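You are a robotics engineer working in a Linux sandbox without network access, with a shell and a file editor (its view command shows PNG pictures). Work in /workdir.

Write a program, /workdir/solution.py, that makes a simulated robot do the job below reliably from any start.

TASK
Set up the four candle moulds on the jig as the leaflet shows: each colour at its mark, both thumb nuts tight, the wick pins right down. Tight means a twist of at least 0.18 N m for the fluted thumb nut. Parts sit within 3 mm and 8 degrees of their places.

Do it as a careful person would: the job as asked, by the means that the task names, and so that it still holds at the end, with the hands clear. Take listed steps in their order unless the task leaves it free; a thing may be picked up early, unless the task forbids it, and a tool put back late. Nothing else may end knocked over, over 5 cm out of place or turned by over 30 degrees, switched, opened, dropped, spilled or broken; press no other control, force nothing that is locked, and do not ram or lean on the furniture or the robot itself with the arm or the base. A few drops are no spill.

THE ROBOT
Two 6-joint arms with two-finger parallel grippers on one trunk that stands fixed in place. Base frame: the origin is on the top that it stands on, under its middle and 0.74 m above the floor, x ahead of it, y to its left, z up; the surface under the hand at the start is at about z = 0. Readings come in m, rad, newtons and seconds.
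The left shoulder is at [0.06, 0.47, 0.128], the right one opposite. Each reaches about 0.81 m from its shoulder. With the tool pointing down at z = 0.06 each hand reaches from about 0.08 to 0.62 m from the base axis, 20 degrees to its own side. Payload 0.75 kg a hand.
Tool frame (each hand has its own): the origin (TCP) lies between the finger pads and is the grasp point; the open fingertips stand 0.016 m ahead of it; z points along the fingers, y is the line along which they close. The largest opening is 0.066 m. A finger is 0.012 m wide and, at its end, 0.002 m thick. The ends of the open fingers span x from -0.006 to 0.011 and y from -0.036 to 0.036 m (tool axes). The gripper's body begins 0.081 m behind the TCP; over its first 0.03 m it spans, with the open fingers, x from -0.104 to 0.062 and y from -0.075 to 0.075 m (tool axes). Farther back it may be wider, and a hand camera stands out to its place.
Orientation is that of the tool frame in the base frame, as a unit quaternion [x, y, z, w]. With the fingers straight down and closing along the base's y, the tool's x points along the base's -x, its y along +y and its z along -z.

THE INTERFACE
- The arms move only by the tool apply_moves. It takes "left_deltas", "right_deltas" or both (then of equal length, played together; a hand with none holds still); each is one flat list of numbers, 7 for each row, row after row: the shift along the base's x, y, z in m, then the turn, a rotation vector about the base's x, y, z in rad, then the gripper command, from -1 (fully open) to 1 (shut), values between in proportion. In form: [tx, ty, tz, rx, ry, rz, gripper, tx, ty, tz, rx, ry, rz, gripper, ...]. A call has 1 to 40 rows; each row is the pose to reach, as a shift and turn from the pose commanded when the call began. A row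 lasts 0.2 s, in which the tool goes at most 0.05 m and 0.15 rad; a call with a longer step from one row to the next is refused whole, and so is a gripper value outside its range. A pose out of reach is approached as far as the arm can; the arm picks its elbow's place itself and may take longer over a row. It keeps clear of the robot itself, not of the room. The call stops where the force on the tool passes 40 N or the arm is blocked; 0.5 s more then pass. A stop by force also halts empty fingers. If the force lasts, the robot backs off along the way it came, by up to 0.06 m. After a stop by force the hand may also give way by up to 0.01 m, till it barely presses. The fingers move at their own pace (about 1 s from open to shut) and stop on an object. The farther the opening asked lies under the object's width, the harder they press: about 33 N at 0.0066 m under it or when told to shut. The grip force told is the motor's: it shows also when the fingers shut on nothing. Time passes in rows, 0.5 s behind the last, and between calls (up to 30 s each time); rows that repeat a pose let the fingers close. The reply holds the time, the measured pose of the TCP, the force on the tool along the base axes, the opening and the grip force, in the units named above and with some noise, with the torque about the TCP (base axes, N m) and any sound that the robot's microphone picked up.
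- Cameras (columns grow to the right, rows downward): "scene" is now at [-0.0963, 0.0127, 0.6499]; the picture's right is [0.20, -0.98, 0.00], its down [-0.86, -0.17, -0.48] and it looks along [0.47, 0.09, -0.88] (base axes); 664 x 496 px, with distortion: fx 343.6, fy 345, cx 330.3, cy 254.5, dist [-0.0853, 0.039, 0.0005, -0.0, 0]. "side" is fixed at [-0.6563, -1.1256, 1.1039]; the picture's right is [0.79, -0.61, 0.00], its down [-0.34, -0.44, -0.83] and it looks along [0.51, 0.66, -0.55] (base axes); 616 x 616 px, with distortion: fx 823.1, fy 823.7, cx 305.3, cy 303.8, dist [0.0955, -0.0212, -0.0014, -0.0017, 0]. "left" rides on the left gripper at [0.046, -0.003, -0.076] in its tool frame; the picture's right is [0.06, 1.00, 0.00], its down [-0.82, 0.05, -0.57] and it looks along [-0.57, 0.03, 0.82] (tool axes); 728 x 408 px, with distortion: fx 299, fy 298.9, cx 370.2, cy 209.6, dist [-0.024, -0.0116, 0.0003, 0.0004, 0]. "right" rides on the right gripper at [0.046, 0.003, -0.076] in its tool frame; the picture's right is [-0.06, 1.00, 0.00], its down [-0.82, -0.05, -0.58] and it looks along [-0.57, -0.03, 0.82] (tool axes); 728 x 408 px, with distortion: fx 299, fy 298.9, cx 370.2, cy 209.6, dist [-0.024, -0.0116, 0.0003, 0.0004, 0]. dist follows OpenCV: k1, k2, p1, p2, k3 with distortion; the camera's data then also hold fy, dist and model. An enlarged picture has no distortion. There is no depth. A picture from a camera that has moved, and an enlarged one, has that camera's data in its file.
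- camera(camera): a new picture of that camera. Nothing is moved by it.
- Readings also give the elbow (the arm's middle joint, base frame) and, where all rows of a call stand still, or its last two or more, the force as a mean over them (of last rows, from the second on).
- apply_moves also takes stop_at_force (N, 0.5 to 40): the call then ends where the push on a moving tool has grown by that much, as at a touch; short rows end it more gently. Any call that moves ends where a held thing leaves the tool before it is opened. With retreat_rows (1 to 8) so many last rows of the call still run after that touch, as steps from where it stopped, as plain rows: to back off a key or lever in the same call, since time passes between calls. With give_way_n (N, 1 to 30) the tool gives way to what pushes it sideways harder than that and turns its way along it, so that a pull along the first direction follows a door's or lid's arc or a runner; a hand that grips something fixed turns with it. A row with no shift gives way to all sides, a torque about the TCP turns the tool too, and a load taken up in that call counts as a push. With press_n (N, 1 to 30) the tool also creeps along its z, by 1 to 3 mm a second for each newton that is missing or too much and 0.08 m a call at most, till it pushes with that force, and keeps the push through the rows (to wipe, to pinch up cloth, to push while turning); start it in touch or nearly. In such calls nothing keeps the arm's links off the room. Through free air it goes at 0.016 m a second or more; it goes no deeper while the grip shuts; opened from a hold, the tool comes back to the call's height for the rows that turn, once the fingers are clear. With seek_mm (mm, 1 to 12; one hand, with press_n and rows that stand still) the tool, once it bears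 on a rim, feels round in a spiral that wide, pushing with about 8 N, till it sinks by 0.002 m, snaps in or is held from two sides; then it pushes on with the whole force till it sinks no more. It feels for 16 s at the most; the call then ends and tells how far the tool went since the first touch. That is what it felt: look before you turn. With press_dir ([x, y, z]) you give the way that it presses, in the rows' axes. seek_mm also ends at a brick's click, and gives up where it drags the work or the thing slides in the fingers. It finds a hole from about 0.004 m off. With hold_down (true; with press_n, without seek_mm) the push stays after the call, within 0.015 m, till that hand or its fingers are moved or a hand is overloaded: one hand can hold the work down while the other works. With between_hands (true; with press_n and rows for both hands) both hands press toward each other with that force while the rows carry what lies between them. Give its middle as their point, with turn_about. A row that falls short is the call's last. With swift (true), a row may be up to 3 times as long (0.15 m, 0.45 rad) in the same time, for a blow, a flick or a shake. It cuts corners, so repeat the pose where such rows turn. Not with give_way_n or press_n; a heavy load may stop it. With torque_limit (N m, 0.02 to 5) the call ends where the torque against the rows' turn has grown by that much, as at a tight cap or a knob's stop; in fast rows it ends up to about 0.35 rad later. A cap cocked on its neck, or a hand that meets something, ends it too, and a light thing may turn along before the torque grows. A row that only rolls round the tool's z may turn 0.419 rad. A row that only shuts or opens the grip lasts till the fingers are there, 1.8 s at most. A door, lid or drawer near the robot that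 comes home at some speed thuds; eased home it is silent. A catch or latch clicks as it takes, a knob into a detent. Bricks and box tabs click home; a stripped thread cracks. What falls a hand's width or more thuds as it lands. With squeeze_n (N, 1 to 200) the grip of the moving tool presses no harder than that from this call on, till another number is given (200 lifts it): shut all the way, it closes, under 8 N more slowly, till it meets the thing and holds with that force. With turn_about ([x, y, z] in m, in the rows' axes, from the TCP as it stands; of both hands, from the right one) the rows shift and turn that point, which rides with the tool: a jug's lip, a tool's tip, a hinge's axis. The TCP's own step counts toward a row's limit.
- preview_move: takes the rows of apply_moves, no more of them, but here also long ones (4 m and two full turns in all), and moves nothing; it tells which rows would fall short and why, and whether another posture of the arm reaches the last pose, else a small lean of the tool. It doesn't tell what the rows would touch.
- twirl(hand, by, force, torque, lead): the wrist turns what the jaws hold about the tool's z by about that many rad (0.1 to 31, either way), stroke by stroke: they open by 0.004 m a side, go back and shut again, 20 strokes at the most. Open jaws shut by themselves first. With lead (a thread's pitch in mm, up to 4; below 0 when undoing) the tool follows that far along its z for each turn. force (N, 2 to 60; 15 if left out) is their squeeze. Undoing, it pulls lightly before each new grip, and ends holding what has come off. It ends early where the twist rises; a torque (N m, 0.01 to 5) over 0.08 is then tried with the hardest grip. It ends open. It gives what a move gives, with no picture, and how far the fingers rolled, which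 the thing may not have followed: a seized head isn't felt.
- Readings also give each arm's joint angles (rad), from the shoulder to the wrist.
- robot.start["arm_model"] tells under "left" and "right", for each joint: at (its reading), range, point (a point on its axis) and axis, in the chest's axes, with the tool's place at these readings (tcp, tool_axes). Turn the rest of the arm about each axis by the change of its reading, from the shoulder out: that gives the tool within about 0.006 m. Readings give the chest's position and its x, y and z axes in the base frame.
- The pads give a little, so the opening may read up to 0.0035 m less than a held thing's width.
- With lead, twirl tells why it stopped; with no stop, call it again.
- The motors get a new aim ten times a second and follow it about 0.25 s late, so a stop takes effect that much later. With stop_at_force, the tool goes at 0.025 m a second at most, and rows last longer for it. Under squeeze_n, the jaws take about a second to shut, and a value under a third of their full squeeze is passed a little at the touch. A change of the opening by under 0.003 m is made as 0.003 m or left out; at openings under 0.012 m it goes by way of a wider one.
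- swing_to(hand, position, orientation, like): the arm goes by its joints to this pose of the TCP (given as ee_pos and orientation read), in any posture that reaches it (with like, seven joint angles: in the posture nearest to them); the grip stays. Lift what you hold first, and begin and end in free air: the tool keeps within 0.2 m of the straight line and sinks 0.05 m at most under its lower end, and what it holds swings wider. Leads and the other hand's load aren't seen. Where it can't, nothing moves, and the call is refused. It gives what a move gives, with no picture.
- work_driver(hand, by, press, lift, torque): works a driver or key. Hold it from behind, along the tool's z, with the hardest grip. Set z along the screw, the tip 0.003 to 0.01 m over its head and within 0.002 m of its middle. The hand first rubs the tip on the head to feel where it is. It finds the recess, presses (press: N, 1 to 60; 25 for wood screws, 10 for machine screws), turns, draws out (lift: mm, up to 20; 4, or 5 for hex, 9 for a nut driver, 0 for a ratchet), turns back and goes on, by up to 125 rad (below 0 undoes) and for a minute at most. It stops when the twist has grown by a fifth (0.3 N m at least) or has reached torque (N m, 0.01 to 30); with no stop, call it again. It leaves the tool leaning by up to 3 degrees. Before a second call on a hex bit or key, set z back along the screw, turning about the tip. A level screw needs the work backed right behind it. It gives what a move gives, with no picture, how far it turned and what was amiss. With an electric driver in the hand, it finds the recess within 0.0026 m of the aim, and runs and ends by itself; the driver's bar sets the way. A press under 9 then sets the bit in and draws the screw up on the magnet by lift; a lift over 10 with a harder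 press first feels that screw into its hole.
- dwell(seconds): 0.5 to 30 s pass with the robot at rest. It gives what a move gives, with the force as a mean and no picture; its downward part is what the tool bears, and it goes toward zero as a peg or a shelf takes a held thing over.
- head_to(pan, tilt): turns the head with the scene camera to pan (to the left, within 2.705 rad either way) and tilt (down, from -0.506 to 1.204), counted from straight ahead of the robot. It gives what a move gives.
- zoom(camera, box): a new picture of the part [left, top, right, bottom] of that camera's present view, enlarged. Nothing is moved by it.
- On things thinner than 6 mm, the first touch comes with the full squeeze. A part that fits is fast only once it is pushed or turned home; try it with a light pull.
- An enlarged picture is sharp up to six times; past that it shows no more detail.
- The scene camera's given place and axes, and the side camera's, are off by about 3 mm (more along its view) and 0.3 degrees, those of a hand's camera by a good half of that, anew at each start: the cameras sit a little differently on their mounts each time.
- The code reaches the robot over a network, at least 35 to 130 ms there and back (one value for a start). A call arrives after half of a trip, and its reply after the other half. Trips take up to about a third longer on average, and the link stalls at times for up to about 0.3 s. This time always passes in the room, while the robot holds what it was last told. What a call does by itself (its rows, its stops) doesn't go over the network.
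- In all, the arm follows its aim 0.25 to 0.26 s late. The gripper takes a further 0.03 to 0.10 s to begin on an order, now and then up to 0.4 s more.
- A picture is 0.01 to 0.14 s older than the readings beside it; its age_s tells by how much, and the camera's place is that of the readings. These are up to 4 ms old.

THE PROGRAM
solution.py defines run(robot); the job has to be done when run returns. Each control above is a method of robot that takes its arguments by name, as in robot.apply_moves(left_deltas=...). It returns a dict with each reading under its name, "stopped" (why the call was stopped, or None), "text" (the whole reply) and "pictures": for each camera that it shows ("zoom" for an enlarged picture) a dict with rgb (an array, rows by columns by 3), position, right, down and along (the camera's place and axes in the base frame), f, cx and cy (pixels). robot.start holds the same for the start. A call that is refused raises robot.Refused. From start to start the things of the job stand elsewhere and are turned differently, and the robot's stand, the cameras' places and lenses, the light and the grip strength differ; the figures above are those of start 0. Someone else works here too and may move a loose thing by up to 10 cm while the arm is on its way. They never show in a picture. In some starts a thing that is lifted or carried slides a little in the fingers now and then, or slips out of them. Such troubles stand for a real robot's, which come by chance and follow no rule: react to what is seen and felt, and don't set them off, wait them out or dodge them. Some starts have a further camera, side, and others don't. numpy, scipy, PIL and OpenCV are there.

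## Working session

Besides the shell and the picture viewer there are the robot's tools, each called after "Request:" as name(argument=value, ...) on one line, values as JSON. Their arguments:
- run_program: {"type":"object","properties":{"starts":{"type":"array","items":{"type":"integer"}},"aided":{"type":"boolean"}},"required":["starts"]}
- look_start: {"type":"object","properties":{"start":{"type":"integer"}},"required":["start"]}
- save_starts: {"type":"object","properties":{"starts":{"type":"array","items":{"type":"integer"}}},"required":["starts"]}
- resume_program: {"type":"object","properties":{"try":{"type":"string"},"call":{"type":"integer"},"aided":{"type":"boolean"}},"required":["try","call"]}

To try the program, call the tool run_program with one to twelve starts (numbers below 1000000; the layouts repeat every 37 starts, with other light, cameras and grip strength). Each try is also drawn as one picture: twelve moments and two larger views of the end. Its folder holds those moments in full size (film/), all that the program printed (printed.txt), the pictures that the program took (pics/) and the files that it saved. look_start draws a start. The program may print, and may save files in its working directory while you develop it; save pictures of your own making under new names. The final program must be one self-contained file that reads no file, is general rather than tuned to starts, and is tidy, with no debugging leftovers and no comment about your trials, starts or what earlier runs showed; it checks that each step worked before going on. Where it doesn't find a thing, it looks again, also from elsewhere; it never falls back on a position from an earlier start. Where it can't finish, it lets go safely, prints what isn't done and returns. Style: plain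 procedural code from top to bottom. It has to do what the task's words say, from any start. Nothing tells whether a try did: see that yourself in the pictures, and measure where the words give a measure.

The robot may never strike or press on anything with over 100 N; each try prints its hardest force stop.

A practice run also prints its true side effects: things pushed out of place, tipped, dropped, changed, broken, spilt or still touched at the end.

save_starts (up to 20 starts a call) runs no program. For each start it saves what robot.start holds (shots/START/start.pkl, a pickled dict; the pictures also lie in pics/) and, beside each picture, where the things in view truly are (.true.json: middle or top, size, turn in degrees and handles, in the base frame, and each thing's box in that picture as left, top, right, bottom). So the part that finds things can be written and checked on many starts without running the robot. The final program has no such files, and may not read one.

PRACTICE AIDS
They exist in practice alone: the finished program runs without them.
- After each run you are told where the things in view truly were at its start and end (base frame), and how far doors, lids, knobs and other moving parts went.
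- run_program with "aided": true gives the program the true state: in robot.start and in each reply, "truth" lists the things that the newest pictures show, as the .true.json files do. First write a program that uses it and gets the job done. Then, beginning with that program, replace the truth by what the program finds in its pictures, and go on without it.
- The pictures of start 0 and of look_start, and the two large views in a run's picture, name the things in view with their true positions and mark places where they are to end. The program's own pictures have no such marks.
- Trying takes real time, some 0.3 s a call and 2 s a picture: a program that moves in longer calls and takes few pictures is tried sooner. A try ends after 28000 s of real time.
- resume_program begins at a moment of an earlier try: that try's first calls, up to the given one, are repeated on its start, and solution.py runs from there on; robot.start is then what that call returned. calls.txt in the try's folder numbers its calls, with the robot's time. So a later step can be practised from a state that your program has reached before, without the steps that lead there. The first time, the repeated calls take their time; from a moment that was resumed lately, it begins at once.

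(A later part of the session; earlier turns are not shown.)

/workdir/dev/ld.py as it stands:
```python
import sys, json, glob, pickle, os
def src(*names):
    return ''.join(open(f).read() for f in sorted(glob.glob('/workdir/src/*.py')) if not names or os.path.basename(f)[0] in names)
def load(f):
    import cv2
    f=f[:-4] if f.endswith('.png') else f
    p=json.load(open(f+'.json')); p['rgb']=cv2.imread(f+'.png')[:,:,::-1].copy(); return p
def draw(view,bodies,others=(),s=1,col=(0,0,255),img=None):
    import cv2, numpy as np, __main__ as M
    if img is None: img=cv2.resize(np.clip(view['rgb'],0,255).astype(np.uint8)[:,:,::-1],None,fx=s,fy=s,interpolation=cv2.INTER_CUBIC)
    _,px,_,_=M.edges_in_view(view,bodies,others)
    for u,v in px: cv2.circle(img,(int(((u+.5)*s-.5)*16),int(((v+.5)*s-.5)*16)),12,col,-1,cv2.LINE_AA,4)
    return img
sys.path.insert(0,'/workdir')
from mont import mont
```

```bash
cd /workdir/runs; for s in 1 2; do echo "== $s"; grep -v -e relax -e travel 013_start$s/out.txt | sed 's/  */ /g' | cut -c1-190 | tail -n 48; done
```

```text
== 1
135 232 take_bearings right 0.76 [ 0.07 -0.26 -0.21 0.01 0.05 0.04]
135 232 measure right purple seal 0.53 arm [ 0.04 -0.08 -0.03 0. -0. -0. ] part [ 285.77 -131.21 17.82] 179.74 0.56
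137 234 set_fingers right 0.00 w 0.00 N 19.50 moved [ 0.36 1.04 -0.4 0.35 -0.09 0.03]
138 235 glide right moved [ 0.63 -0.44 -5.35] off [ 0.73 -0.38 -0.56 0. -0.14 0.02] F [1.1, 1.5, 5.2] w 0.00
139 237 glide right moved [ 2.37 0.82 -15.08] off [ 3.1 0.44 4.36 0.75 -0.63 -0.18] F [4.6, 0.0, 9.9] w 0.00
140 238 glide right moved [-5.04 -1.43 20.74] off [-1.94 -0.99 -4.9 -0.45 0.25 0.22] F [0.7, -0.1, -6.9] w 0.00
140 238 TROUBLE the purple seal does not sit in its place
142 240 set_fingers right 20.00 w 20.00 N 0.00 moved [-0.01 1.37 -0.77 0.45 -0.18 -0.15]
154 247 ===== pink seal -> table right 5.46 take [15. 0. 0. 1.] 20.00 put [75. 0. 0. 1.] 20.00 at [ 513.87 -285.82 0. ]
156 268 measure right pink seal 0.89 arm [ 0.27 -0.09 1.65 -0.03 -0.27 -0.09] part [ 513.78 -286.29 0.73] -0.10 0.21
157 269 glide right moved [ 1.65 0.35 -33.03] off [-0.12 -0.41 -0.66 -0.11 -0.21 0.02] F [2.7, 0.2, 4.8] w 20.00
158 269 measure right pink seal 0.78 arm [-0.1 0.01 -0.41 -0.06 0.03 0. ] part [ 514.04 -286.43 0.73] -0.08 0.24
159 270 glide right moved [ -0.47 0.91 -11.19] off [-0.94 0.65 -0.67 -0.02 0.29 0.1 ] F [-0.5, 0.2, 3.5] w 20.00
161 272 set_fingers right 0.00 w 7.30 N 24.70 moved [-0.09 0.11 -0.01 0.06 0.03 0.01]
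163 273 check_held right 0.79 change [ 3.19 -0.55 -0.77 -0.51 0.32 -1.13] foot [ 3.74 22.4 17. ] axis [ 0.21 -0.52 -57.3 ]
165 280 check_held right 0.91 change [-0.02 -0.08 -0.17 0.01 0.23 0.01] foot [ 3.72 22.32 16.83] axis [ -0.01 -0.51 -57.3 ]
166 282 glide right moved [ 0.65 -0.08 -22.71] off [ 0.06 1.37 2.87 0.03 0.15 -0.02] F [0.4, 2.6, 11.4] w 7.30
168 284 set_fingers right 20.00 w 20.30 N 0.10 moved [-0.4 0.05 0.34 0. -0.01 -0.07]
169 285 glide right moved [-0.4 -0.95 14.85] off [-0.4 -0.95 -2.75 -0.29 0.14 -0.11] F [0.2, 0.3, -6.5] w 20.30
169 285 ===== pink seal -> pink seal left 0.36 take [285. 0. 0. -1.] 20.00 put [270. 0. 0. -1.] 20.00 at [130.01 46.39 -0. ]
174 299 measure left pink seal 0.88 arm [ 0.09 -0.94 1.7 -0.17 -0.08 -0.05] part [129.74 46.88 0.27] 166.14 0.04
175 300 glide left moved [ -0.63 3.45 -35.55] off [ 0.73 0.12 -0.03 0.1 0.04 -0.16] F [1.3, -1.8, 5.5] w 19.80
176 300 measure left pink seal 0.84 arm [-0.04 -0.06 -0.22 0.04 -0.03 0. ] part [129.92 47.19 0.19] 166.13 0.05
177 302 glide left moved [ -0.04 -0.75 -12.71] off [ 0.47 -1. -1.28 0.04 0.07 -0.07] F [0.2, -2.0, 4.9] w 19.80
178 302 glide left moved [-1.13 0.19 8.49] off [-0.66 -0.81 -2.79 0.28 0.02 0.09] F [1.0, 0.1, -7.0] w 19.80
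179 303 glide left moved [ 0.14 1.44 -7.85] off [-0.53 0.63 -0.64 -0.1 -0.18 -0.03] F [-0.5, -2.0, 4.4] w 19.80
181 305 set_fingers left 0.00 w 7.50 N 25.00 moved [-1.04 0.19 -0.3 0.09 -0.1 0.08]
183 306 check_held left 0.87 change [ 2.85 0.33 -0.5 0.79 -0.01 1.01] foot [ 3.18 -22.62 16.86] axis [ -0.04 0.79 -57.29]
185 310 check_held left 0.84 change [-0.01 -0.01 0.29 0.75 0.01 -0. ] foot [ 3.18 -22.63 17.14] axis [ -0.05 1.54 -57.28]
185 310 take_bearings left 0.88 [-0.49 -0.79 -0.16 0.12 0.11 0.22]
185 310 look_ahead pink seal held off [ 0.45 -0.68 33.62 0.05 0.66 0. ]
186 311 glide left moved [-1.62 -0.99 -8.6 ] off [-0.94 -1.51 -2.23 -0.09 -0.07 -0.12] F [-0.8, 3.0, 3.3] w 7.50
187 311 check_held left 0.87 change [ 0.04 0.02 -0.04 0.43 0.17 0.01] foot [ 3.22 -22.61 17.11] axis [ -0.22 1.97 -57.27]
187 311 take_bearings left 0.88 [-0.41 -0.11 -0.44 -0.03 -0.05 -0.02]
187 311 look_ahead pink seal held off [-1.29 -1.56 24.32 0.05 0.32 -0. ]
188 313 glide left moved [ 1.61 1.2 -8.4 ] off [ 0.41 -0.43 0.8 -0.01 0.11 0.14] F [0.8, -3.3, 8.5] w 7.50
190 314 set_fingers left 20.00 w 19.50 N 0.10 moved [ 5.04 0.48 1.15 -0.21 -0.73 0.16]
191 316 glide left moved [ 0.25 0.37 18.09] off [ 0.25 0.37 0.49 -0.05 -0.24 -0.02] F [1.2, -0.4, -8.2] w 20.50
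192 316 take_bearings left 0.83 [ 0.43 0.95 -0.98 0.02 0.05 -0.02]
192 316 measure left pink seal 0.80 arm [ 0.03 0.02 0.02 -0. -0. -0. ] part [285.81 123.43 16.26] -0.86 0.49
Traceback (most recent call last):
 File "solution.py", line 1645, in run
 try: body(robot)
 ~~~~^^^^^^^
 File "solution.py", line 1663, in body
 move=next_move(kind); assert move['cost']<HOPELESS
 ^^^^^^^^^^^^^^^^^^^^^
AssertionError
== 2
101 151 measure left yellow seal 0.84 arm [-0.12 0.15 -0.06 0.04 -0.09 0.02] part [310.48 172.62 0.53] 32.20 0.11
102 152 glide left moved [ 3.59 -3.59 -10.55] off [ 0.6 -0.23 0.19 -0.01 -0.14 -0.09] F [-7.3, 6.5, 3.8] w 19.90
104 154 set_fingers left 0.00 w 6.70 N 26.50 moved [ 0.26 -0.01 -0.44 0.12 0. -0.01]
106 155 check_held left 0.82 change [-0.24 -0.12 0.03 0.14 -0.46 -0.17] foot [ 3.92 -22.12 20.24] axis [-22.79 0.2 -52.57]
109 161 check_held left 0.78 change [-0.02 0.08 0.11 -0.32 0.24 -0.18] foot [ 3.9 -22.03 20.35] axis [-23.01 -0.03 -52.48]
109 161 take_bearings left 0.86 [-1.97 -0.22 0.46 -0.13 0.14 -0.09]
109 161 look_ahead yellow seal held off [-2.62 -0.7 35.87 0.53 -0.05 0.11]
110 162 glide left moved [ 3.18 1.15 -8.5 ] off [0.51 0.29 0.52 0.18 0. 0.07] F [9.2, -23.6, 1.3] w 6.70
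111 162 check_held left 0.77 change [ 0.08 0.05 -0.06 -0.01 0.15 0.11] foot [ 3.98 -21.98 20.29] axis [-23.15 -0.08 -52.41]
111 162 take_bearings left 0.84 [ 0.01 0.15 -0.54 -0.02 0.02 -0.03]
111 162 look_ahead yellow seal held off [ 0.52 0.6 26.97 0.32 0.05 -0.05]
112 164 glide left moved [ 1.24 0.08 -13.93] off [ 1.8 0.54 -1.89 0.09 -0. -0.04] F [6.6, -15.8, 11.3] w 6.90
113 166 glide left moved [-2.46 -0.27 18.54] off [-0.67 0.27 -4.35 0.46 0.11 -0.05] F [-1.1, 3.1, -7.7] w 6.90
114 167 glide left moved [ 0.9 0.28 -6.94] off [ 0.23 0.56 -2.28 0.07 0.14 0.1 ] F [9.1, -23.6, -0.1] w 6.90
115 167 check_held left 0.77 change [-0.13 -0.27 -1.16 2.82 2.29 -0.84] foot [ 3.84 -22.25 19.13] axis [-25.2 2.84 -51.38]
115 167 take_bearings left 0.82 [-0.04 -0.01 0.11 -0.02 0.02 -0.02]
115 167 look_ahead yellow seal held off [-0.25 0.71 25.98 0.58 3.84 -0.29]
116 168 glide left moved [-0.26 0.46 -9.47] off [0.88 0.89 0.55 0.25 0.32 0.19] F [10.2, -22.9, 0.9] w 6.90
118 170 set_fingers left 20.00 w 19.30 N 0.10 moved [ 5.71 2.59 -0.04 0.13 -0.25 0.34]
119 171 glide left moved [-0.08 0.6 14.57] off [-0.08 0.6 -3.03 0.53 0.23 0.26] F [-0.6, 2.3, -7.2] w 19.70
120 171 take_bearings left 0.67 [ 0.13 0.22 0.14 -0.03 -0.05 0.01]
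120 171 measure left yellow seal 0.37 arm [ 0. -0.01 0. 0. -0. 0. ] part [ 291.48 -137.1 16. ] 30.20 0.00
122 173 set_fingers left 0.00 w 0.00 N 20.30 moved [-0.58 -0.44 0.74 -0.16 0.2 0.04]
123 174 glide left moved [-5.73 -3.05 -6.7 ] off [-1.03 0.18 -2.33 0.29 0.09 -0.05] F [7.7, -19.8, -0.8] w 0.00
124 176 glide left moved [ 1.36 -2.53 -12.25] off [ 0.33 -2.35 5.41 -0.69 -0.21 0.08] F [3.1, -9.6, 11.3] w 0.00
125 178 glide left moved [-2.37 2.36 21.39] off [-2.04 0. -3.2 0.05 0.31 -0.21] F [-1.3, 2.0, -7.6] w 0.00
126 178 take_bearings left 0.68 [-0.15 -0.13 -0.16 0.03 -0.06 0.03]
126 178 measure left yellow seal 0.34 arm [ 0.01 -0. 0. 0. 0. -0. ] part [ 291.48 -137.1 16. ] 30.20 0.00
128 179 set_fingers left 0.00 w 0.00 N 20.30 moved [ 0.12 -0.16 1.47 -0.09 0.08 0.07]
129 180 glide left moved [ 1.86 0.33 -8.79] off [-0.21 0.04 -0.68 0.12 0.11 -0.09] F [2.4, -4.5, 4.9] w 0.00
130 182 glide left moved [ 1.77 -0.99 -14.35] off [ 1.56 -0.95 4.98 -0.2 -0.05 0.03] F [1.6, -3.9, 7.3] w 0.00
131 184 glide left moved [-2.75 0.95 21.57] off [-1.19 -0. -3.46 0.12 0.29 0.01] F [0.1, 0.9, -6.7] w 0.00
132 184 take_bearings left 0.67 [-0.08 -0.09 0.14 -0.01 -0.04 0. ]
132 184 measure left yellow seal 0.34 arm [ 0.01 -0. 0. 0. 0. -0. ] part [ 291.48 -137.1 16. ] 30.20 0.00
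134 186 set_fingers left 0.00 w 0.00 N 20.60 moved [-0.09 -0.53 0.69 -0.18 0.04 0.02]
135 187 glide left moved [ 0.77 0.8 -8.63] off [-0.58 0.17 -1.27 0.07 0.16 -0.1 ] F [0.9, -5.2, 4.8] w 0.00
136 189 glide left moved [ 1.61 -1.25 -13.62] off [ 1.03 -1.08 5.11 -0.38 -0.33 -0.2 ] F [3.0, -7.4, 9.7] w 0.00
137 190 glide left moved [-1.76 1.47 21.2 ] off [-0.73 0.4 -3.69 0.11 0.32 0. ] F [-0.9, 2.3, -7.6] w 0.00
137 190 TROUBLE the yellow seal does not sit in its place
139 192 set_fingers left 20.00 w 20.00 N 0.00 moved [-0.13 -0.51 1.85 -0.11 0.12 0.07]
Traceback (most recent call last):
 File "solution.py", line 1645, in run
 try: body(robot)
 ~~~~^^^^^^^
 File "solution.py", line 1663, in body
 move=next_move(kind); assert move['cost']<HOPELESS
 ^^^^^^^^^^^^^^^^^^^^^
AssertionError
```

```bash
cd /workdir/runs; for s in 2; do echo "== $s"; grep -v -e relax -e travel 013_start$s/out.txt | sed 's/  */ /g' | cut -c1-170 | head -n 75 | grep -A9 -e 'look_ahead'; done; echo; grep -v -e relax -e travel 013_start1/out.txt | sed 's/  */ /g' | cut -c1-170 | awk '$1>=105 && $1<=134'
```

```text
== 2
 36 62 look_ahead pink seal held off [ 2.09 -1.96 32.35 -2.3 -1.65 0. ]
 37 63 glide right moved [-2.63 1.11 -5.87] off [-1.13 -0.06 -0.26 -0.14 0.11 -0.28] F [7.5, 20.3, 0.0] w 7.30
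 38 63 check_held right 0.84 change [-0.04 0.05 0.11 -0.25 -0.13 0.03] foot [ 3.74 22.52 18.91] axis [ -4.32 -0.81 -57.13]
 38 63 take_bearings right 0.93 [ 0.13 -0.16 0.13 -0.06 -0.09 0. ]
 38 63 look_ahead pink seal held off [-0.85 -0.36 26.7 -0.13 -0.25 0. ]
 39 65 glide right moved [ 0.21 0.58 -11.51] off [-0.81 0.33 0.17 0.09 -0.1 0.11] F [-1.1, 0.4, 7.2] w 7.30
 41 67 set_fingers right 20.00 w 20.30 N 0.00 moved [-1.2 1.12 0.9 0.3 0.08 0.08]
 42 68 glide right moved [ 0.67 0.68 18.63] off [ 0.67 0.68 1.03 0.01 -0.01 -0.18] F [-1.0, -0.8, -6.8] w 20.30
 43 68 take_bearings right 0.86 [-0.16 0.18 -0.12 0.02 -0.18 0.02]
 43 68 measure right pink seal 0.58 arm [ 0.01 0.09 -0.05 -0. -0. -0. ] part [290.58 27.66 17.58] 45.96 1.13
 43 68 ===== teal seal -> teal seal right 0.18 take [140.94 0. 0. 1. ] 20.00 put [450.2 0. 0. 1. ] 20.00 at [ 30.18 -259.78 0. ]
 47 78 measure right teal seal 0.94 arm [-0.47 -0.42 -1.62 -0.13 0.06 -0.13] part [ 30.72 -259.63 -0.06] 51.05 0.16
 48 79 glide right moved [ 1.48 0.94 -32.2 ] off [-0.47 -0.13 1.04 0.26 -0.08 -0.08] F [-2.5, 1.2, 6.0] w 20.30
 49 79 measure right teal seal 0.92 arm [ 0.09 -0.09 0.31 -0.01 -0.08 0. ] part [ 30.72 -259.39 0.03] 51.04 0.19
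--
 57 89 look_ahead teal seal held off [ 1.55 -0.9 37.01 -0.51 0.66 -0.25]
 58 90 glide right moved [-0.02 0.82 -8.14] off [ 1.75 -0.01 1.61 0.01 -0.09 0.15] F [4.5, 6.5, 2.4] w 6.40
 59 90 check_held right 0.81 change [-0.29 -0.05 0.72 0.1 -0.62 -0.04] foot [ 1.33 19.83 19.24] axis [ 1.7 0.8 -57.27]
 59 90 take_bearings right 0.77 [-0.11 -0.05 0.06 0.04 0.07 -0.03]
 59 90 look_ahead teal seal held off [ 1.68 0.19 27.94 0.67 -0.11 0.17]
 60 92 glide right moved [ -1.54 -0.08 -13.42] off [ 0.1 -0.06 -0.42 0.06 -0.1 0.18] F [2.3, 4.8, 11.0] w 6.40
 62 94 set_fingers right 20.00 w 19.50 N 0.10 moved [ 6.2 -0.56 0.33 0.44 -0.81 -0.4 ]
 63 95 glide right moved [ 1.12 0.69 17.55] off [ 1.12 0.69 -0.05 -0.04 -0.12 -0.02] F [-0.3, -1.0, -5.9] w 20.40
 64 95 take_bearings right 0.68 [-0.24 -0.16 -0.14 -0.02 0.01 -0. ]
 64 95 measure right teal seal 0.58 arm [-0.07 -0.05 0.01 -0. -0.02 -0. ] part [292.22 -60.35 16.26] 179.88 0.87
 64 95 ===== purple seal -> purple seal right 0.25 take [101.65 0. 0. 1. ] 20.00 put [450.2 0. 0. 1. ] 20.00 at [135.94 -70.22 0. ]
 66 99 measure right purple seal 0.89 arm [ 0.37 0.28 -0.62 -0.08 -0.18 -0.01] part [135.96 -70.03 0.03] 11.60 0.15
 67 100 glide right moved [ -0.05 -1. -34.24] off [-0.48 -0.51 0.06 -0.04 -0.03 0.23] F [-0.4, 2.2, 4.3] w 20.40
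 68 100 measure right purple seal 0.86 arm [ 0. 0.05 0.23 -0.04 -0.04 0. ] part [136.08 -70.14 0.12] 11.44 0.13
--
 77 110 look_ahead purple seal held off [ 0.89 -0.26 36.76 0.29 0.06 0.06]
 78 112 glide right moved [ -0.25 -0.17 -10.14] off [ 0.65 -0.49 -0.39 0.13 -0.06 -0.08] F [2.2, 0.7, 5.6] w 7.30
 79 112 check_held right 0.82 change [ 0.14 -0.03 -0.34 -0.5 0.55 -0.06] foot [ 1.42 22.49 17.55] axis [ 1.31 -1.16 -57.27]
 79 112 take_bearings right 0.92 [ 0.37 0.05 0.12 0.07 0.02 -0.02]
 79 112 look_ahead purple seal held off [ 1.05 -0.47 27.05 -0.34 0.48 -0.06]
 80 113 glide right moved [ -0.34 0.46 -10.95] off [ 0.87 0.06 0.91 -0.05 0.18 0.01] F [2.2, 0.6, 7.6] w 7.30
 82 115 set_fingers right 20.00 w 19.00 N 0.00 moved [ 5.03 -0.45 0.68 0.29 -0.76 -0.11]
 83 116 glide right moved [ 0.31 1. 18.06] off [ 0.31 1. 0.46 0.29 -0.06 0.11] F [-0.8, 1.2, -7.5] w 20.30
 84 116 take_bearings right 0.76 [-0.09 -0.17 -0.07 0.1 0.1 0.04]
 84 116 measure right purple seal 0.58 arm [-0.05 0.02 -0.07 0.01 0. -0. ] part [ 292.74 -227.44 17.88] -179.85 1.35
 84 116 ===== yellow seal -> yellow seal left 5.54 take [301.93 24. 0. -1. ] 20.00 put [300.2 24. 0. -1. ] 20.00 at [309.7 171.68 0. ]
 88 124 regain_command left True [ 0.02 -0.07 0.14 -0.01 -0.06 -0.01]
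 91 131 find_fingers left True
 91 131 take_bearings left 0.68 [ 2.48 1.48 2.52 0.77 -1.01 0.4 ]

107 205 measure right purple seal 0.91 arm [ 0.59 0.69 0.57 0.05 -0.06 -0.02] part [99.29 42.28 0.26] 0.66 0.07
108 206 glide right moved [ -0.53 -2.71 -36.88] off [ 0.49 0.38 0.23 0. -0.08 -0.17] F [-0.7, 3.1, 3.8] w 19.50
109 206 measure right purple seal 0.84 arm [-0.02 -0.08 -0.07 -0.04 -0.05 -0. ] part [99.52 42.14 0.3 ] 0.58 0.06
110 208 glide right moved [ 0.04 -0.03 -10.71] off [ 0.28 0.43 1.02 0.01 -0.14 -0.06] F [-0.4, 2.2, 4.4] w 19.50
112 210 set_fingers right 0.00 w 6.80 N 25.30 moved [-0.13 -0.28 -1.46 0.03 0.03 -0. ]
114 210 check_held right 0.95 change [ 0.14 0.1 -0.46 -0.64 -0.45 -0.2 ] foot [ 1.83 22.6 17.46] axis [ 0.41 -0.64 -57.29]
116 215 check_held right 0.86 change [-0.08 0.02 0.12 -0.46 -0.54 0.04] foot [ 1.75 22.62 17.58] axis [ 0.95 -1.1 -57.28]
116 215 take_bearings right 0.91 [-0.11 0.2 0.72 -0.1 0.24 0.08]
116 215 look_ahead purple seal held off [ 1.45 -0.79 39.48 0.61 0.51 0.25]
117 216 glide right moved [ -0.32 -0.41 -12.55] off [ 1.29 -1.3 -0.24 -0.07 0.02 0.15] F [0.3, 0.2, 4.7] w 6.80
118 216 check_held right 0.91 change [ 0.05 -0.03 -0.16 -0.26 0.09 0.04] foot [ 1.79 22.6 17.42] axis [ 0.86 -1.37 -57.28]
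118 216 take_bearings right 0.93 [-0.22 -0.26 -0.38 0.05 0.08 -0. ]
118 216 look_ahead purple seal held off [ 1.06 -1.67 26.59 -0.1 0.36 0.1 ]
119 218 glide right moved [ -0.59 1.39 -11.19] off [ 0.58 -0.21 0.25 0.08 -0.05 0.19] F [1.1, 0.6, 7.9] w 6.80
121 220 set_fingers right 20.00 w 18.50 N 0.10 moved [ 5.08 -0.33 0.78 0.29 -0.86 -0.31]
122 221 glide right moved [-4.28 0.26 10.87] off [-4.28 0.26 -6.73 -0.45 0.72 0.16] F [-1.1, 2.7, -9.9] w 20.20
123 221 take_bearings right 0.80 [ 0.24 0.28 -0.8 -0.1 -0.06 -0.02]
123 221 measure right purple seal 0.26 arm [ 0. -0.01 0.01 0. -0. -0. ] part [ 286.31 -132.32 16. ] -179.96 0.00
125 223 set_fingers right 0.00 w 0.00 N 19.60 moved [ 0.08 0.59 0.49 0.07 -0.07 -0.04]
126 223 glide right moved [-0.32 0.14 -0.05] off [-0.1 0.6 -0.05 -0.08 -0.23 -0.08] F [-2.3, -1.9, -0.4] w 0.00
127 225 glide right moved [ 6.26 -0.93 -18.39] off [ 6.16 -0.33 1.56 0.62 -0.84 -0.08] F [7.5, 0.8, 3.2] w 0.00
128 227 glide right moved [-6.97 -1.66 24.05] off [-0.81 -2. -4.39 -0.19 0.28 0.22] F [0.9, -0.6, -7.5] w 0.00
129 227 take_bearings right 0.76 [-0.02 0.22 -0.35 0.04 0.07 0.02]
129 227 measure right purple seal 0.31 arm [ 0. -0.01 0.01 0. -0. -0. ] part [ 286.31 -132.32 16. ] -179.96 0.00
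131 228 set_fingers right 0.00 w 0.00 N 19.50 moved [ 0.13 0.36 0.27 0.07 -0.09 0.03]
132 229 glide right moved [ 1.05 1.99 -6.5 ] off [ 0.35 0.57 -0.95 0.26 0.04 0.25] F [1.9, 0.8, 5.1] w 0.00
133 231 glide right moved [ 6.53 0.11 -15.48] off [ 6.88 0.67 3.57 0.63 -0.91 -0.22] F [6.5, 1.9, 7.2] w 0.00
134 232 glide right moved [-7.26 -1.31 21.86] off [-0.38 -0.64 -4.57 -0.2 0.14 0.36] F [0.7, 0.0, -6.5] w 0.00
```

View /workdir/runs/013_start2/film.png

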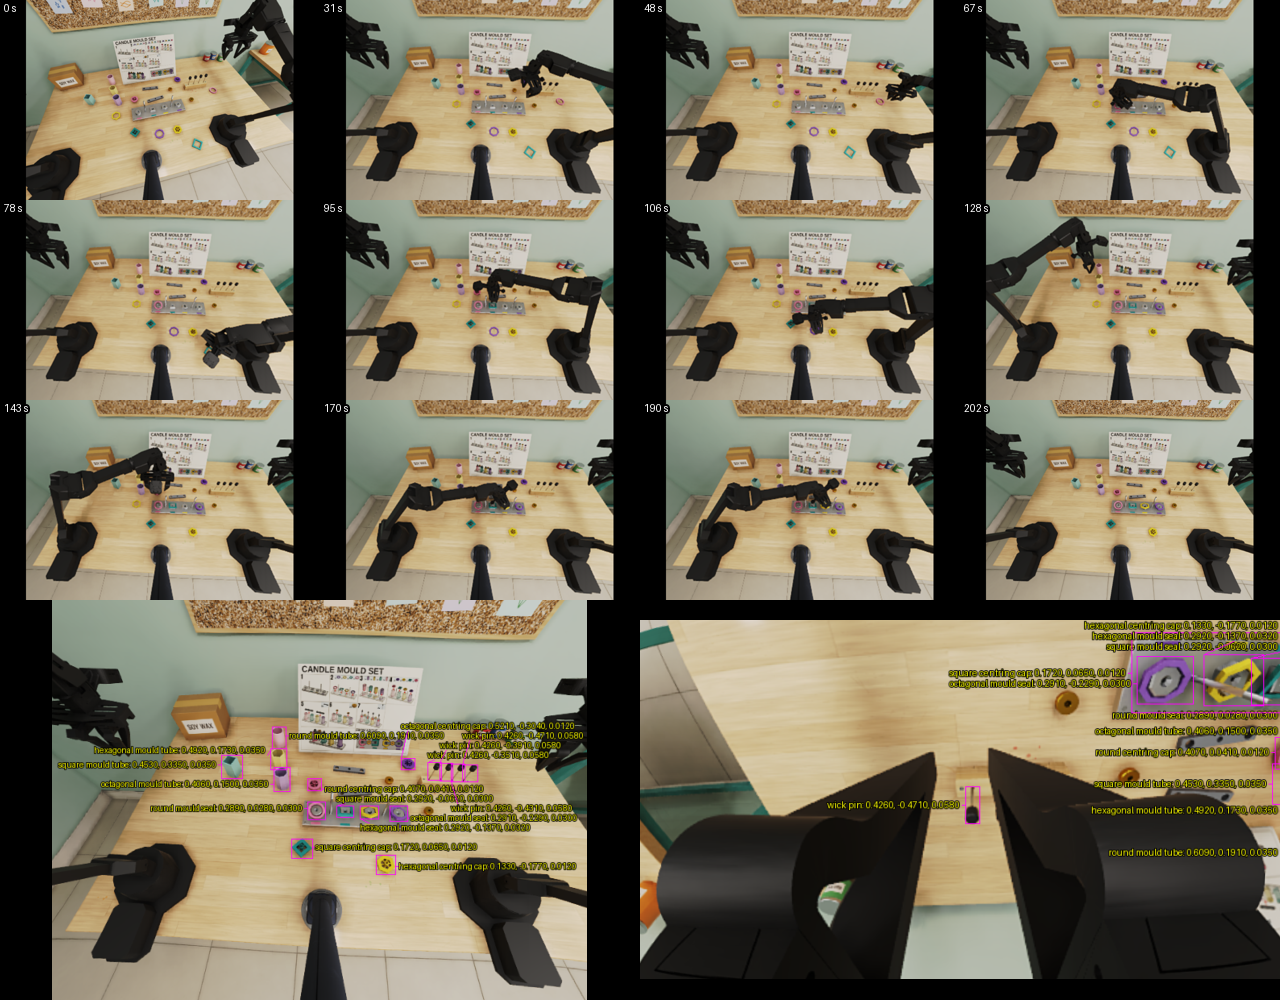

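```bash
cd /workdir/dev; python3 v1.py 013_start2 38 43 59 64 79 84 115 120 132 013_start1 118 123 135
```

```text
(no output)
```

```bash
cd /workdir/runs; grep -v -e relax -e travel 013_start10/out.txt | sed 's/  */ /g' | cut -c1-420 | awk '$1>=296'
```

```text
296 423 measure left purple cap 0.90 arm [-0.02 -0.06 0.06 -0.03 0. -0. ] part [151.84 87.69 0.11] 18.26 0.10
297 425 glide left moved [ -0.45 0.28 -24.53] off [ 0.48 -0.38 -0.38 -0.15 0.11 -0.01] F [1.6, -4.0, 5.3] w 58.00
299 427 set_fingers left 0.00 w 46.00 N 18.30 moved [ 0.17 -0.04 -0.13 -0.03 -0.09 -0.11]
301 428 check_held left 0.84 change [-0.06 0.09 0.05 -0.23 0.46 0.13] foot [ 2.12 0.09 20.04] axis [ -0.68 -0.23 -57.3 ]
303 431 check_held left 0.88 change [-0.16 -0. 0.18 0.13 -0.27 0.09] foot [ 1.96 0.09 20.23] axis [ -0.41 -0.11 -57.3 ]
303 431 take_bearings left 0.75 [-0. 0.05 -0.57 -0.07 0.1 -0.03]
303 431 look_ahead purple cap held off [-0.67 -1.16 24.02 -0.24 0.25 -0.19]
304 433 glide left moved [ 0.39 0.71 -8.89] off [-0.2 -0.37 -0.87 -0.02 0.08 -0.13] F [0.8, -1.5, 4.8] w 46.00
305 433 check_held left 0.88 change [ 0.02 0.02 -0.08 -0.12 -0.05 -0.14] foot [ 1.98 0.1 20.14] axis [ -0.36 -0.22 -57.3 ]
305 433 take_bearings left 0.77 [ 0.22 0.26 0.16 -0.04 -0.02 -0.02]
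305 433 look_ahead purple cap held off [ 0. -0.09 15.38 -0.01 -0.05 -0.02]
306 435 glide left moved [ -0.63 -1.34 -14.46] off [-0.65 -1.42 2.92 -0.2 -0.15 -0.12] F [2.3, -4.2, 13.4] w 46.00
307 436 glide left moved [ 0.48 0.12 -0.09] off [-0.16 -1.3 6.83 -0.36 -0.29 -0.06] F [3.9, -6.1, 18.8] w 46.00
308 436 check_held left 0.86 change [ 0.1 0.02 -0.14 0.13 0.64 0.07] foot [ 2.09 0.13 20.01] axis [ -1. -0.09 -57.29]
308 436 take_bearings left 0.74 [ 0.06 -0.09 0.11 -0.01 0.13 -0.06]
308 436 look_ahead purple cap held off [-0.1 -1.43 1.06 -0.01 0.39 -0.2 ]
310 438 set_fingers left 58.80 w 59.10 N 0.00 moved [-0.11 0.18 -0.1 -0.02 0.03 0.01]
311 439 glide left moved [-0.33 0.37 30.01] off [-0.33 0.37 -0.49 -0.01 -0.03 -0. ] F [-1.6, 1.9, -6.6] w 59.10
312 439 take_bearings left 0.76 [ 0.02 0.25 0.44 -0.02 -0.16 0.08]
312 439 measure left purple cap 0.92 arm [ 0.03 0.03 -0.04 -0. 0.01 -0. ] part [290.14 75.51 87.59] 45.44 0.35
312 439 ===== bar -> left bar left 0.25 take [272.71 0. 0. 0. ] 32.00 put [269.97 0. 0. 0. ] 32.00 at [452.89 174.6 0. ]
314 444 TROUBLE the bar is not where it was
316 446 set_fingers left 32.00 w 31.90 N 0.00 moved [ 0.36 -0.1 -1.25 0.04 -0.02 -0.01]
328 452 ===== bar -> left bar left 0.25 take [272.7 0. 0. 0. ] 32.00 put [269.97 0. 0. 0. ] 32.00 at [452.88 174.6 0. ]
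331 465 TROUBLE the bar is not where it was
333 466 set_fingers left 32.00 w 31.90 N 0.00 moved [-0.45 0.14 -0.68 0.07 0.08 0.02]
345 473 ===== bar -> left bar left 0.25 take [272.71 0. 0. 0. ] 32.00 put [269.97 0. 0. 0. ] 32.00 at [452.87 174.64 0. ]
348 485 measure left bar 1.00 arm [-0.28 -0.26 0.34 0.11 -0.04 0.02] part [452.91 174.12 0.14] 92.66 0.15
349 486 glide left moved [ -0.2 -0.13 -34.05] off [ 0.81 0.16 0.49 -0.08 -0.12 0.15] F [3.6, -3.1, 4.9] w 31.90
350 486 measure left bar 1.00 arm [-0. -0.03 0.38 0.02 -0.01 0. ] part [452.87 174.1 0.07] 92.65 0.17
351 488 glide left moved [ -0.64 0.44 -15.61] off [ 0.21 0.59 0.12 -0.05 -0.07 0.08] F [3.3, -3.7, 4.5] w 31.90
353 490 set_fingers left 0.00 w 19.30 N 23.90 moved [-0.11 -0.17 -1.14 0.04 0.05 0.09]
355 491 check_held left 0.97 change [-0.26 0.05 0.47 0.21 -0.4 0.2 ] foot [ 0.84 0.05 16.65] axis [ 0.23 0.21 -57.3 ]
357 495 check_held left 0.92 change [-0.13 0.02 -0.16 -0.21 0.05 0. ] foot [ 0.71 0.07 16.49] axis [ 0.18 0. -57.3 ]
357 495 take_bearings left 0.91 [-1.19 -0.04 -1.55 0.18 -0.26 0.22]
357 495 look_ahead left bar held off [-1.61 -0.14 43.24 0.2 -0.46 0.29]
358 496 glide left moved [ 1.69 0.15 -5.78] off [-0.05 -0.04 -0.55 -0.11 -0.13 0.14] F [0.4, -1.8, 5.5] w 19.30
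359 496 check_held left 0.95 change [-0.12 0.01 -0.01 -0.13 0.04 -0.03] foot [ 0.59 0.08 16.48] axis [ 0.14 -0.13 -57.3 ]
359 496 take_bearings left 0.92 [-0.07 0.22 -0.05 0.04 -0.03 -0. ]
359 496 look_ahead left bar held off [-0.05 0.03 37.4 -0.03 -0.29 0.17]
360 498 glide left moved [ -0.14 -0.04 -17.13] off [-0.27 0. 0.27 -0.14 -0.02 0.04] F [0.4, -1.4, 5.9] w 19.30
361 500 glide left moved [ 0.18 -0.13 -21.6 ] off [-0.09 -0.12 4.67 -0.33 -0.11 -0.18] F [-1.2, 0.0, 22.1] w 19.50
362 500 check_held left 0.94 change [ 0.3 0.03 -0.77 -0.47 0.37 0.03] foot [ 0.89 0.11 15.71] axis [ -0.23 -0.59 -57.3 ]
362 500 take_bearings left 0.83 [ 0.05 -0.28 0.27 -0.07 -0.09 -0.05]
362 500 look_ahead left bar held off [ 0.04 -0.21 -0.29 -0.03 -0.67 -0.26]
364 502 set_fingers left 32.00 w 32.40 N 0.00 moved [ 0.2 0.53 -0.06 0.1 -0.11 0.03]
365 503 glide left moved [-0.93 0.74 19.38] off [-0.93 0.74 -1.42 0.04 0.08 0.02] F [-1.0, -0.6, -8.0] w 32.40
366 503 take_bearings left 0.83 [ 0.2 0.69 0.16 0.01 -0. 0.06]
366 503 measure left bar 0.94 arm [ 0.03 -0.04 -0. -0. 0.01 -0. ] part [290.36 287.17 101.22] 89.74 0.26
366 503 ===== bar -> right bar left 4.48 take [ 77.9 -24. 0. 0. ] 32.00 put [269.97 -24. 0. 0. ] 32.00 at [384.28 157.99 0. ]
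369 512 measure left bar 1.00 arm [ 0.97 -0.53 0.89 -0.1 0.3 -0.17] part [383.55 157.06 0.65] 78.11 0.32
370 514 glide left moved [ -5.11 -14.03 -32.6 ] off [ 0.41 0.41 0.15 0.18 -0.06 -0.33] F [4.0, -1.6, 5.6] w 32.40
371 514 measure left bar 1.00 arm [-0.06 -0.12 0.3 -0.04 0.02 0.01] part [383.79 157.27 0.56] 77.98 0.32
372 515 glide left moved [ -1.31 -5.06 -14.56] off [ 0.02 0.93 -0.51 0.13 0.11 -0.2 ] F [1.9, -0.4, 4.2] w 32.40
374 517 set_fingers left 0.00 w 19.60 N 24.50 moved [ 0.13 0.2 -0.53 -0.07 0.03 -0.19]
376 518 check_held left 0.96 change [-0.12 0.1 0.81 0.06 -0.55 -0.29] foot [ 0.62 0.1 19.77] axis [ 23.65 -0.07 -52.19]
380 527 check_held left 0.94 change [ 0.07 -0.01 0.07 -0.03 -0.19 -0.01] foot [ 0.69 0.08 19.84] axis [ 23.82 -0.1 -52.11]
380 527 take_bearings left 0.90 [-1.47 -1.06 -0.74 0.01 -0.32 -0.06]
380 527 look_ahead right bar held off [-1.79 -1.43 43.72 -0.27 -0.21 -0.01]
381 528 glide left moved [ 2.28 0.23 -6.55] off [ 0.42 -1.12 -0.79 -0.45 -0.1 -0.12] F [2.3, -4.6, 4.9] w 19.50
382 528 check_held left 0.88 change [-0.06 0.01 -0.21 -0.13 0.56 -0.07] foot [ 0.63 0.1 19.63] axis [ 23.31 -0.24 -52.34]
382 528 take_bearings left 0.89 [-0.03 -0.02 0.01 0.06 -0. 0.01]
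382 528 look_ahead right bar held off [ 0.45 -1.4 37.33 0.17 -0.24 -0.1 ]
383 530 glide left moved [ -0.63 1. -17.57] off [-0.27 -0.45 -0.26 -0.15 0.12 -0.17] F [5.4, -10.7, 3.0] w 19.50
384 532 glide left moved [ -0.43 0.05 -19.13] off [-0.7 -0.4 6.6 -0.29 -0.33 0.31] F [4.3, -9.9, 20.9] w 19.60
385 532 check_held left 0.93 change [ 0.08 0.01 -0.07 -0.29 -0.37 -0.15] foot [ 0.71 0.11 19.56] axis [ 23.65 -0.57 -52.19]
385 532 take_bearings left 0.78 [ 0.75 -0.07 -0.18 0.15 0.3 0. ]
385 532 look_ahead right bar held off [ 0.02 -0.46 0.5 -0.51 -0.36 0.34]
387 534 set_fingers left 32.00 w 31.50 N 0.10 moved [-0.53 -0.36 0.06 -0.11 0.13 0.03]
388 535 glide left moved [-0.63 0.17 21.58] off [-0.63 0.17 0.78 -0.19 0.04 0.16] F [-0.9, 2.4, -5.7] w 31.50
389 535 take_bearings left 0.78 [ 0.58 0.56 -0.4 -0.02 0.05 0.19]
389 535 measure left bar 0.97 arm [-0.01 0.02 0. -0. -0. -0. ] part [290.51 120.83 101.38] 90.51 0.23
389 535 ===== nut -> left nut left 1.03 take [342.7 0. 0. 0. ] 40.80 put [269.97 0. 0. 0. ] 40.80 at [379.72 31.21 0. ]
391 542 measure left nut 0.75 arm [ 0.03 0.45 1.34 -0.11 -0.04 -0.11] part [379.81 30.42 0.54] 14.00 0.12
392 543 glide left moved [ -0.07 -1.05 -34.1 ] off [ 0.29 0.42 0.1 0.04 0.15 -0.36] F [3.9, -3.3, 4.6] w 40.50
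393 543 measure left nut 0.83 arm [ 0.04 -0.01 0.34 -0.03 0.01 -0. ] part [379.56 30.44 0.42] 12.64 0.13
394 545 glide left moved [ -0.05 -0.51 -19.36] off [ 0.54 -0.08 0.21 -0.2 -0.07 0.2 ] F [4.1, -4.3, 5.7] w 40.50
396 547 set_fingers left 0.00 w 28.60 N 18.60 moved [-0.21 -0.08 -0.06 0.02 0.02 -0.1 ]
398 548 check_held left 0.80 change [ 0.05 0.06 -0.3 -0.22 -0.24 -1.01] foot [ 1.92 0.06 18.84] axis [ 0.21 -0.22 -57.3 ]
401 554 check_held left 0.78 change [ 0.19 0.08 1.23 -0.7 0.21 0.92] foot [ 2.11 0.14 20.07] axis [ 0.01 -0.92 -57.29]
401 554 take_bearings left 0.88 [-0.93 0.26 -1.3 0.06 -0.28 0.17]
401 554 look_ahead left nut held off [-0.72 0.66 33.38 0.3 -0.9 -0.61]
402 555 glide left moved [ 0.85 -0.9 -4.71] off [-0.21 -0.34 0.66 -0.03 0. -0.06] F [1.5, -2.4, 5.7] w 28.60
403 555 check_held left 0.72 change [-0.1 0. 0.24 0.63 -0.13 -0.35] foot [ 2.01 0.14 20.3 ] axis [ 0.13 -0.29 -57.3 ]
403 555 take_bearings left 0.90 [-0.05 0.03 -0.2 -0.02 0.03 -0.03]
403 555 look_ahead left nut held off [-0.27 -0.43 28.22 -0.16 0.67 0.26]
404 557 glide left moved [ -0.37 0.43 -17.35] off [-0.39 0.05 0.88 0.07 0.08 -0.03] F [2.0, -0.2, 5.9] w 28.60
405 557 check_held left 0.82 change [ 0.43 -0.18 -0.74 0.63 1.21 0.36] foot [ 2.44 -0.04 19.56] axis [ -1.07 0.34 -57.29]
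405 557 take_bearings left 0.89 [ 0.16 -0.07 -0.02 0. -0.05 0. ]
405 557 look_ahead left nut held off [-0.41 0.44 11.6 1.29 0.65 -0.39]
406 599 twirl None ['fingers rolled: 6.301', 'strokes: 4'] z 121.05 w 0.07
408 643 twirl None ['fingers rolled: 6.301', 'strokes: 4'] z 119.63 w 0.07
410 734 twirl None ['fingers rolled: 3.473', 'strokes: 6'] z 111.90 w 0.07
412 791 twirl the twist at the wrist rose to the torque asked for ['fingers rolled: 0.0', 'strokes: 2', 'stopped: the twist at the wrist rose to the torque asked for'] z 108.34 w 0.07
415 793 set_fingers left 45.00 w 44.70 N 0.00 moved [-0.68 -0.52 0.39 -0.2 0.16 0. ]
416 794 glide left moved [-0.63 -0.46 28.84] off [-0.63 -0.46 3.84 -0.5 -0.5 0.26] F [1.0, 1.0, -7.7] w 44.70
417 794 take_bearings left 0.73 [ 0.49 -0.14 0.33 -0.04 0.19 -0.23]
417 794 measure left nut 0.75 arm [ 0.05 0.03 -0.1 -0.01 0. 0. ] part [289.62 287.03 114.63] -60.62 1.68
418 794 take_bearings left 0.72 [ 0.03 -0.05 0.1 -0.01 0.01 -0.01]
418 794 measure left nut 0.79 arm [ 0.05 0.02 -0.08 -0.01 0. 0. ] part [289.72 287. 114.41] -60.40 1.69
419 794 take_bearings left 0.70 [ 0.04 -0.06 0.16 -0.01 0.01 -0.01]
419 794 measure left nut 0.75 arm [ 0.04 0.01 -0.08 -0.01 0. 0. ] part [289.74 287.09 114.47] -60.59 1.65
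419 794 TROUBLE the left nut does not sit in its place
421 797 set_fingers left 40.80 w 40.60 N 0.10 moved [-0.3 -1.05 1.31 -0.3 -0.05 0.05]
423 799 regain_command left True [ 0.13 -0.11 0.33 -0.06 -0.08 -0. ]
435 806 ===== nut -> left nut left 0.20 take [331.9 0. 0. 0. ] 40.80 put [269.97 0. 0. 0. ] 40.80 at [377.78 348.57 0. ]
437 812 TROUBLE the nut is not where it was
Traceback (most recent call last):
 File "solution.py", line 1664, in body
 try: carry_out(move)
 ~~~~~~~~~^^^^^^
 File "solution.py", line 1638, in carry_out
 _carry_out(move)
 ~~~~~~~~~~^^^^^^
 File "solution.py", line 1565, in carry_out
 take(hand, part, move["take"])
 ~~~~^^^^^^^^^^^^^^^^^^^^^^^^^^
 File "solution.py", line 1387, in take
 look_at(hand, part, 25 * MM)
 ~~~~~~~^^^^^^^^^^^^^^^^^^^^^
 File "solution.py", line 1357, in look_at
 raise Trouble(f"the {part['name']} is not where it was")
<run_path>.Trouble: the nut is not where it was
During handling of the above exception, another exception occurred:
Traceback (most recent call last):
 File "solution.py", line 1645, in run
 try: body(robot)
 ~~~~^^^^^^^
 File "solution.py", line 1666, in body
 troubles+=1; print(robot.n,str(t)[:90]); say('TROUBLE',t); assert troubles<4
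 ^^^^^^^^^^
AssertionError
```

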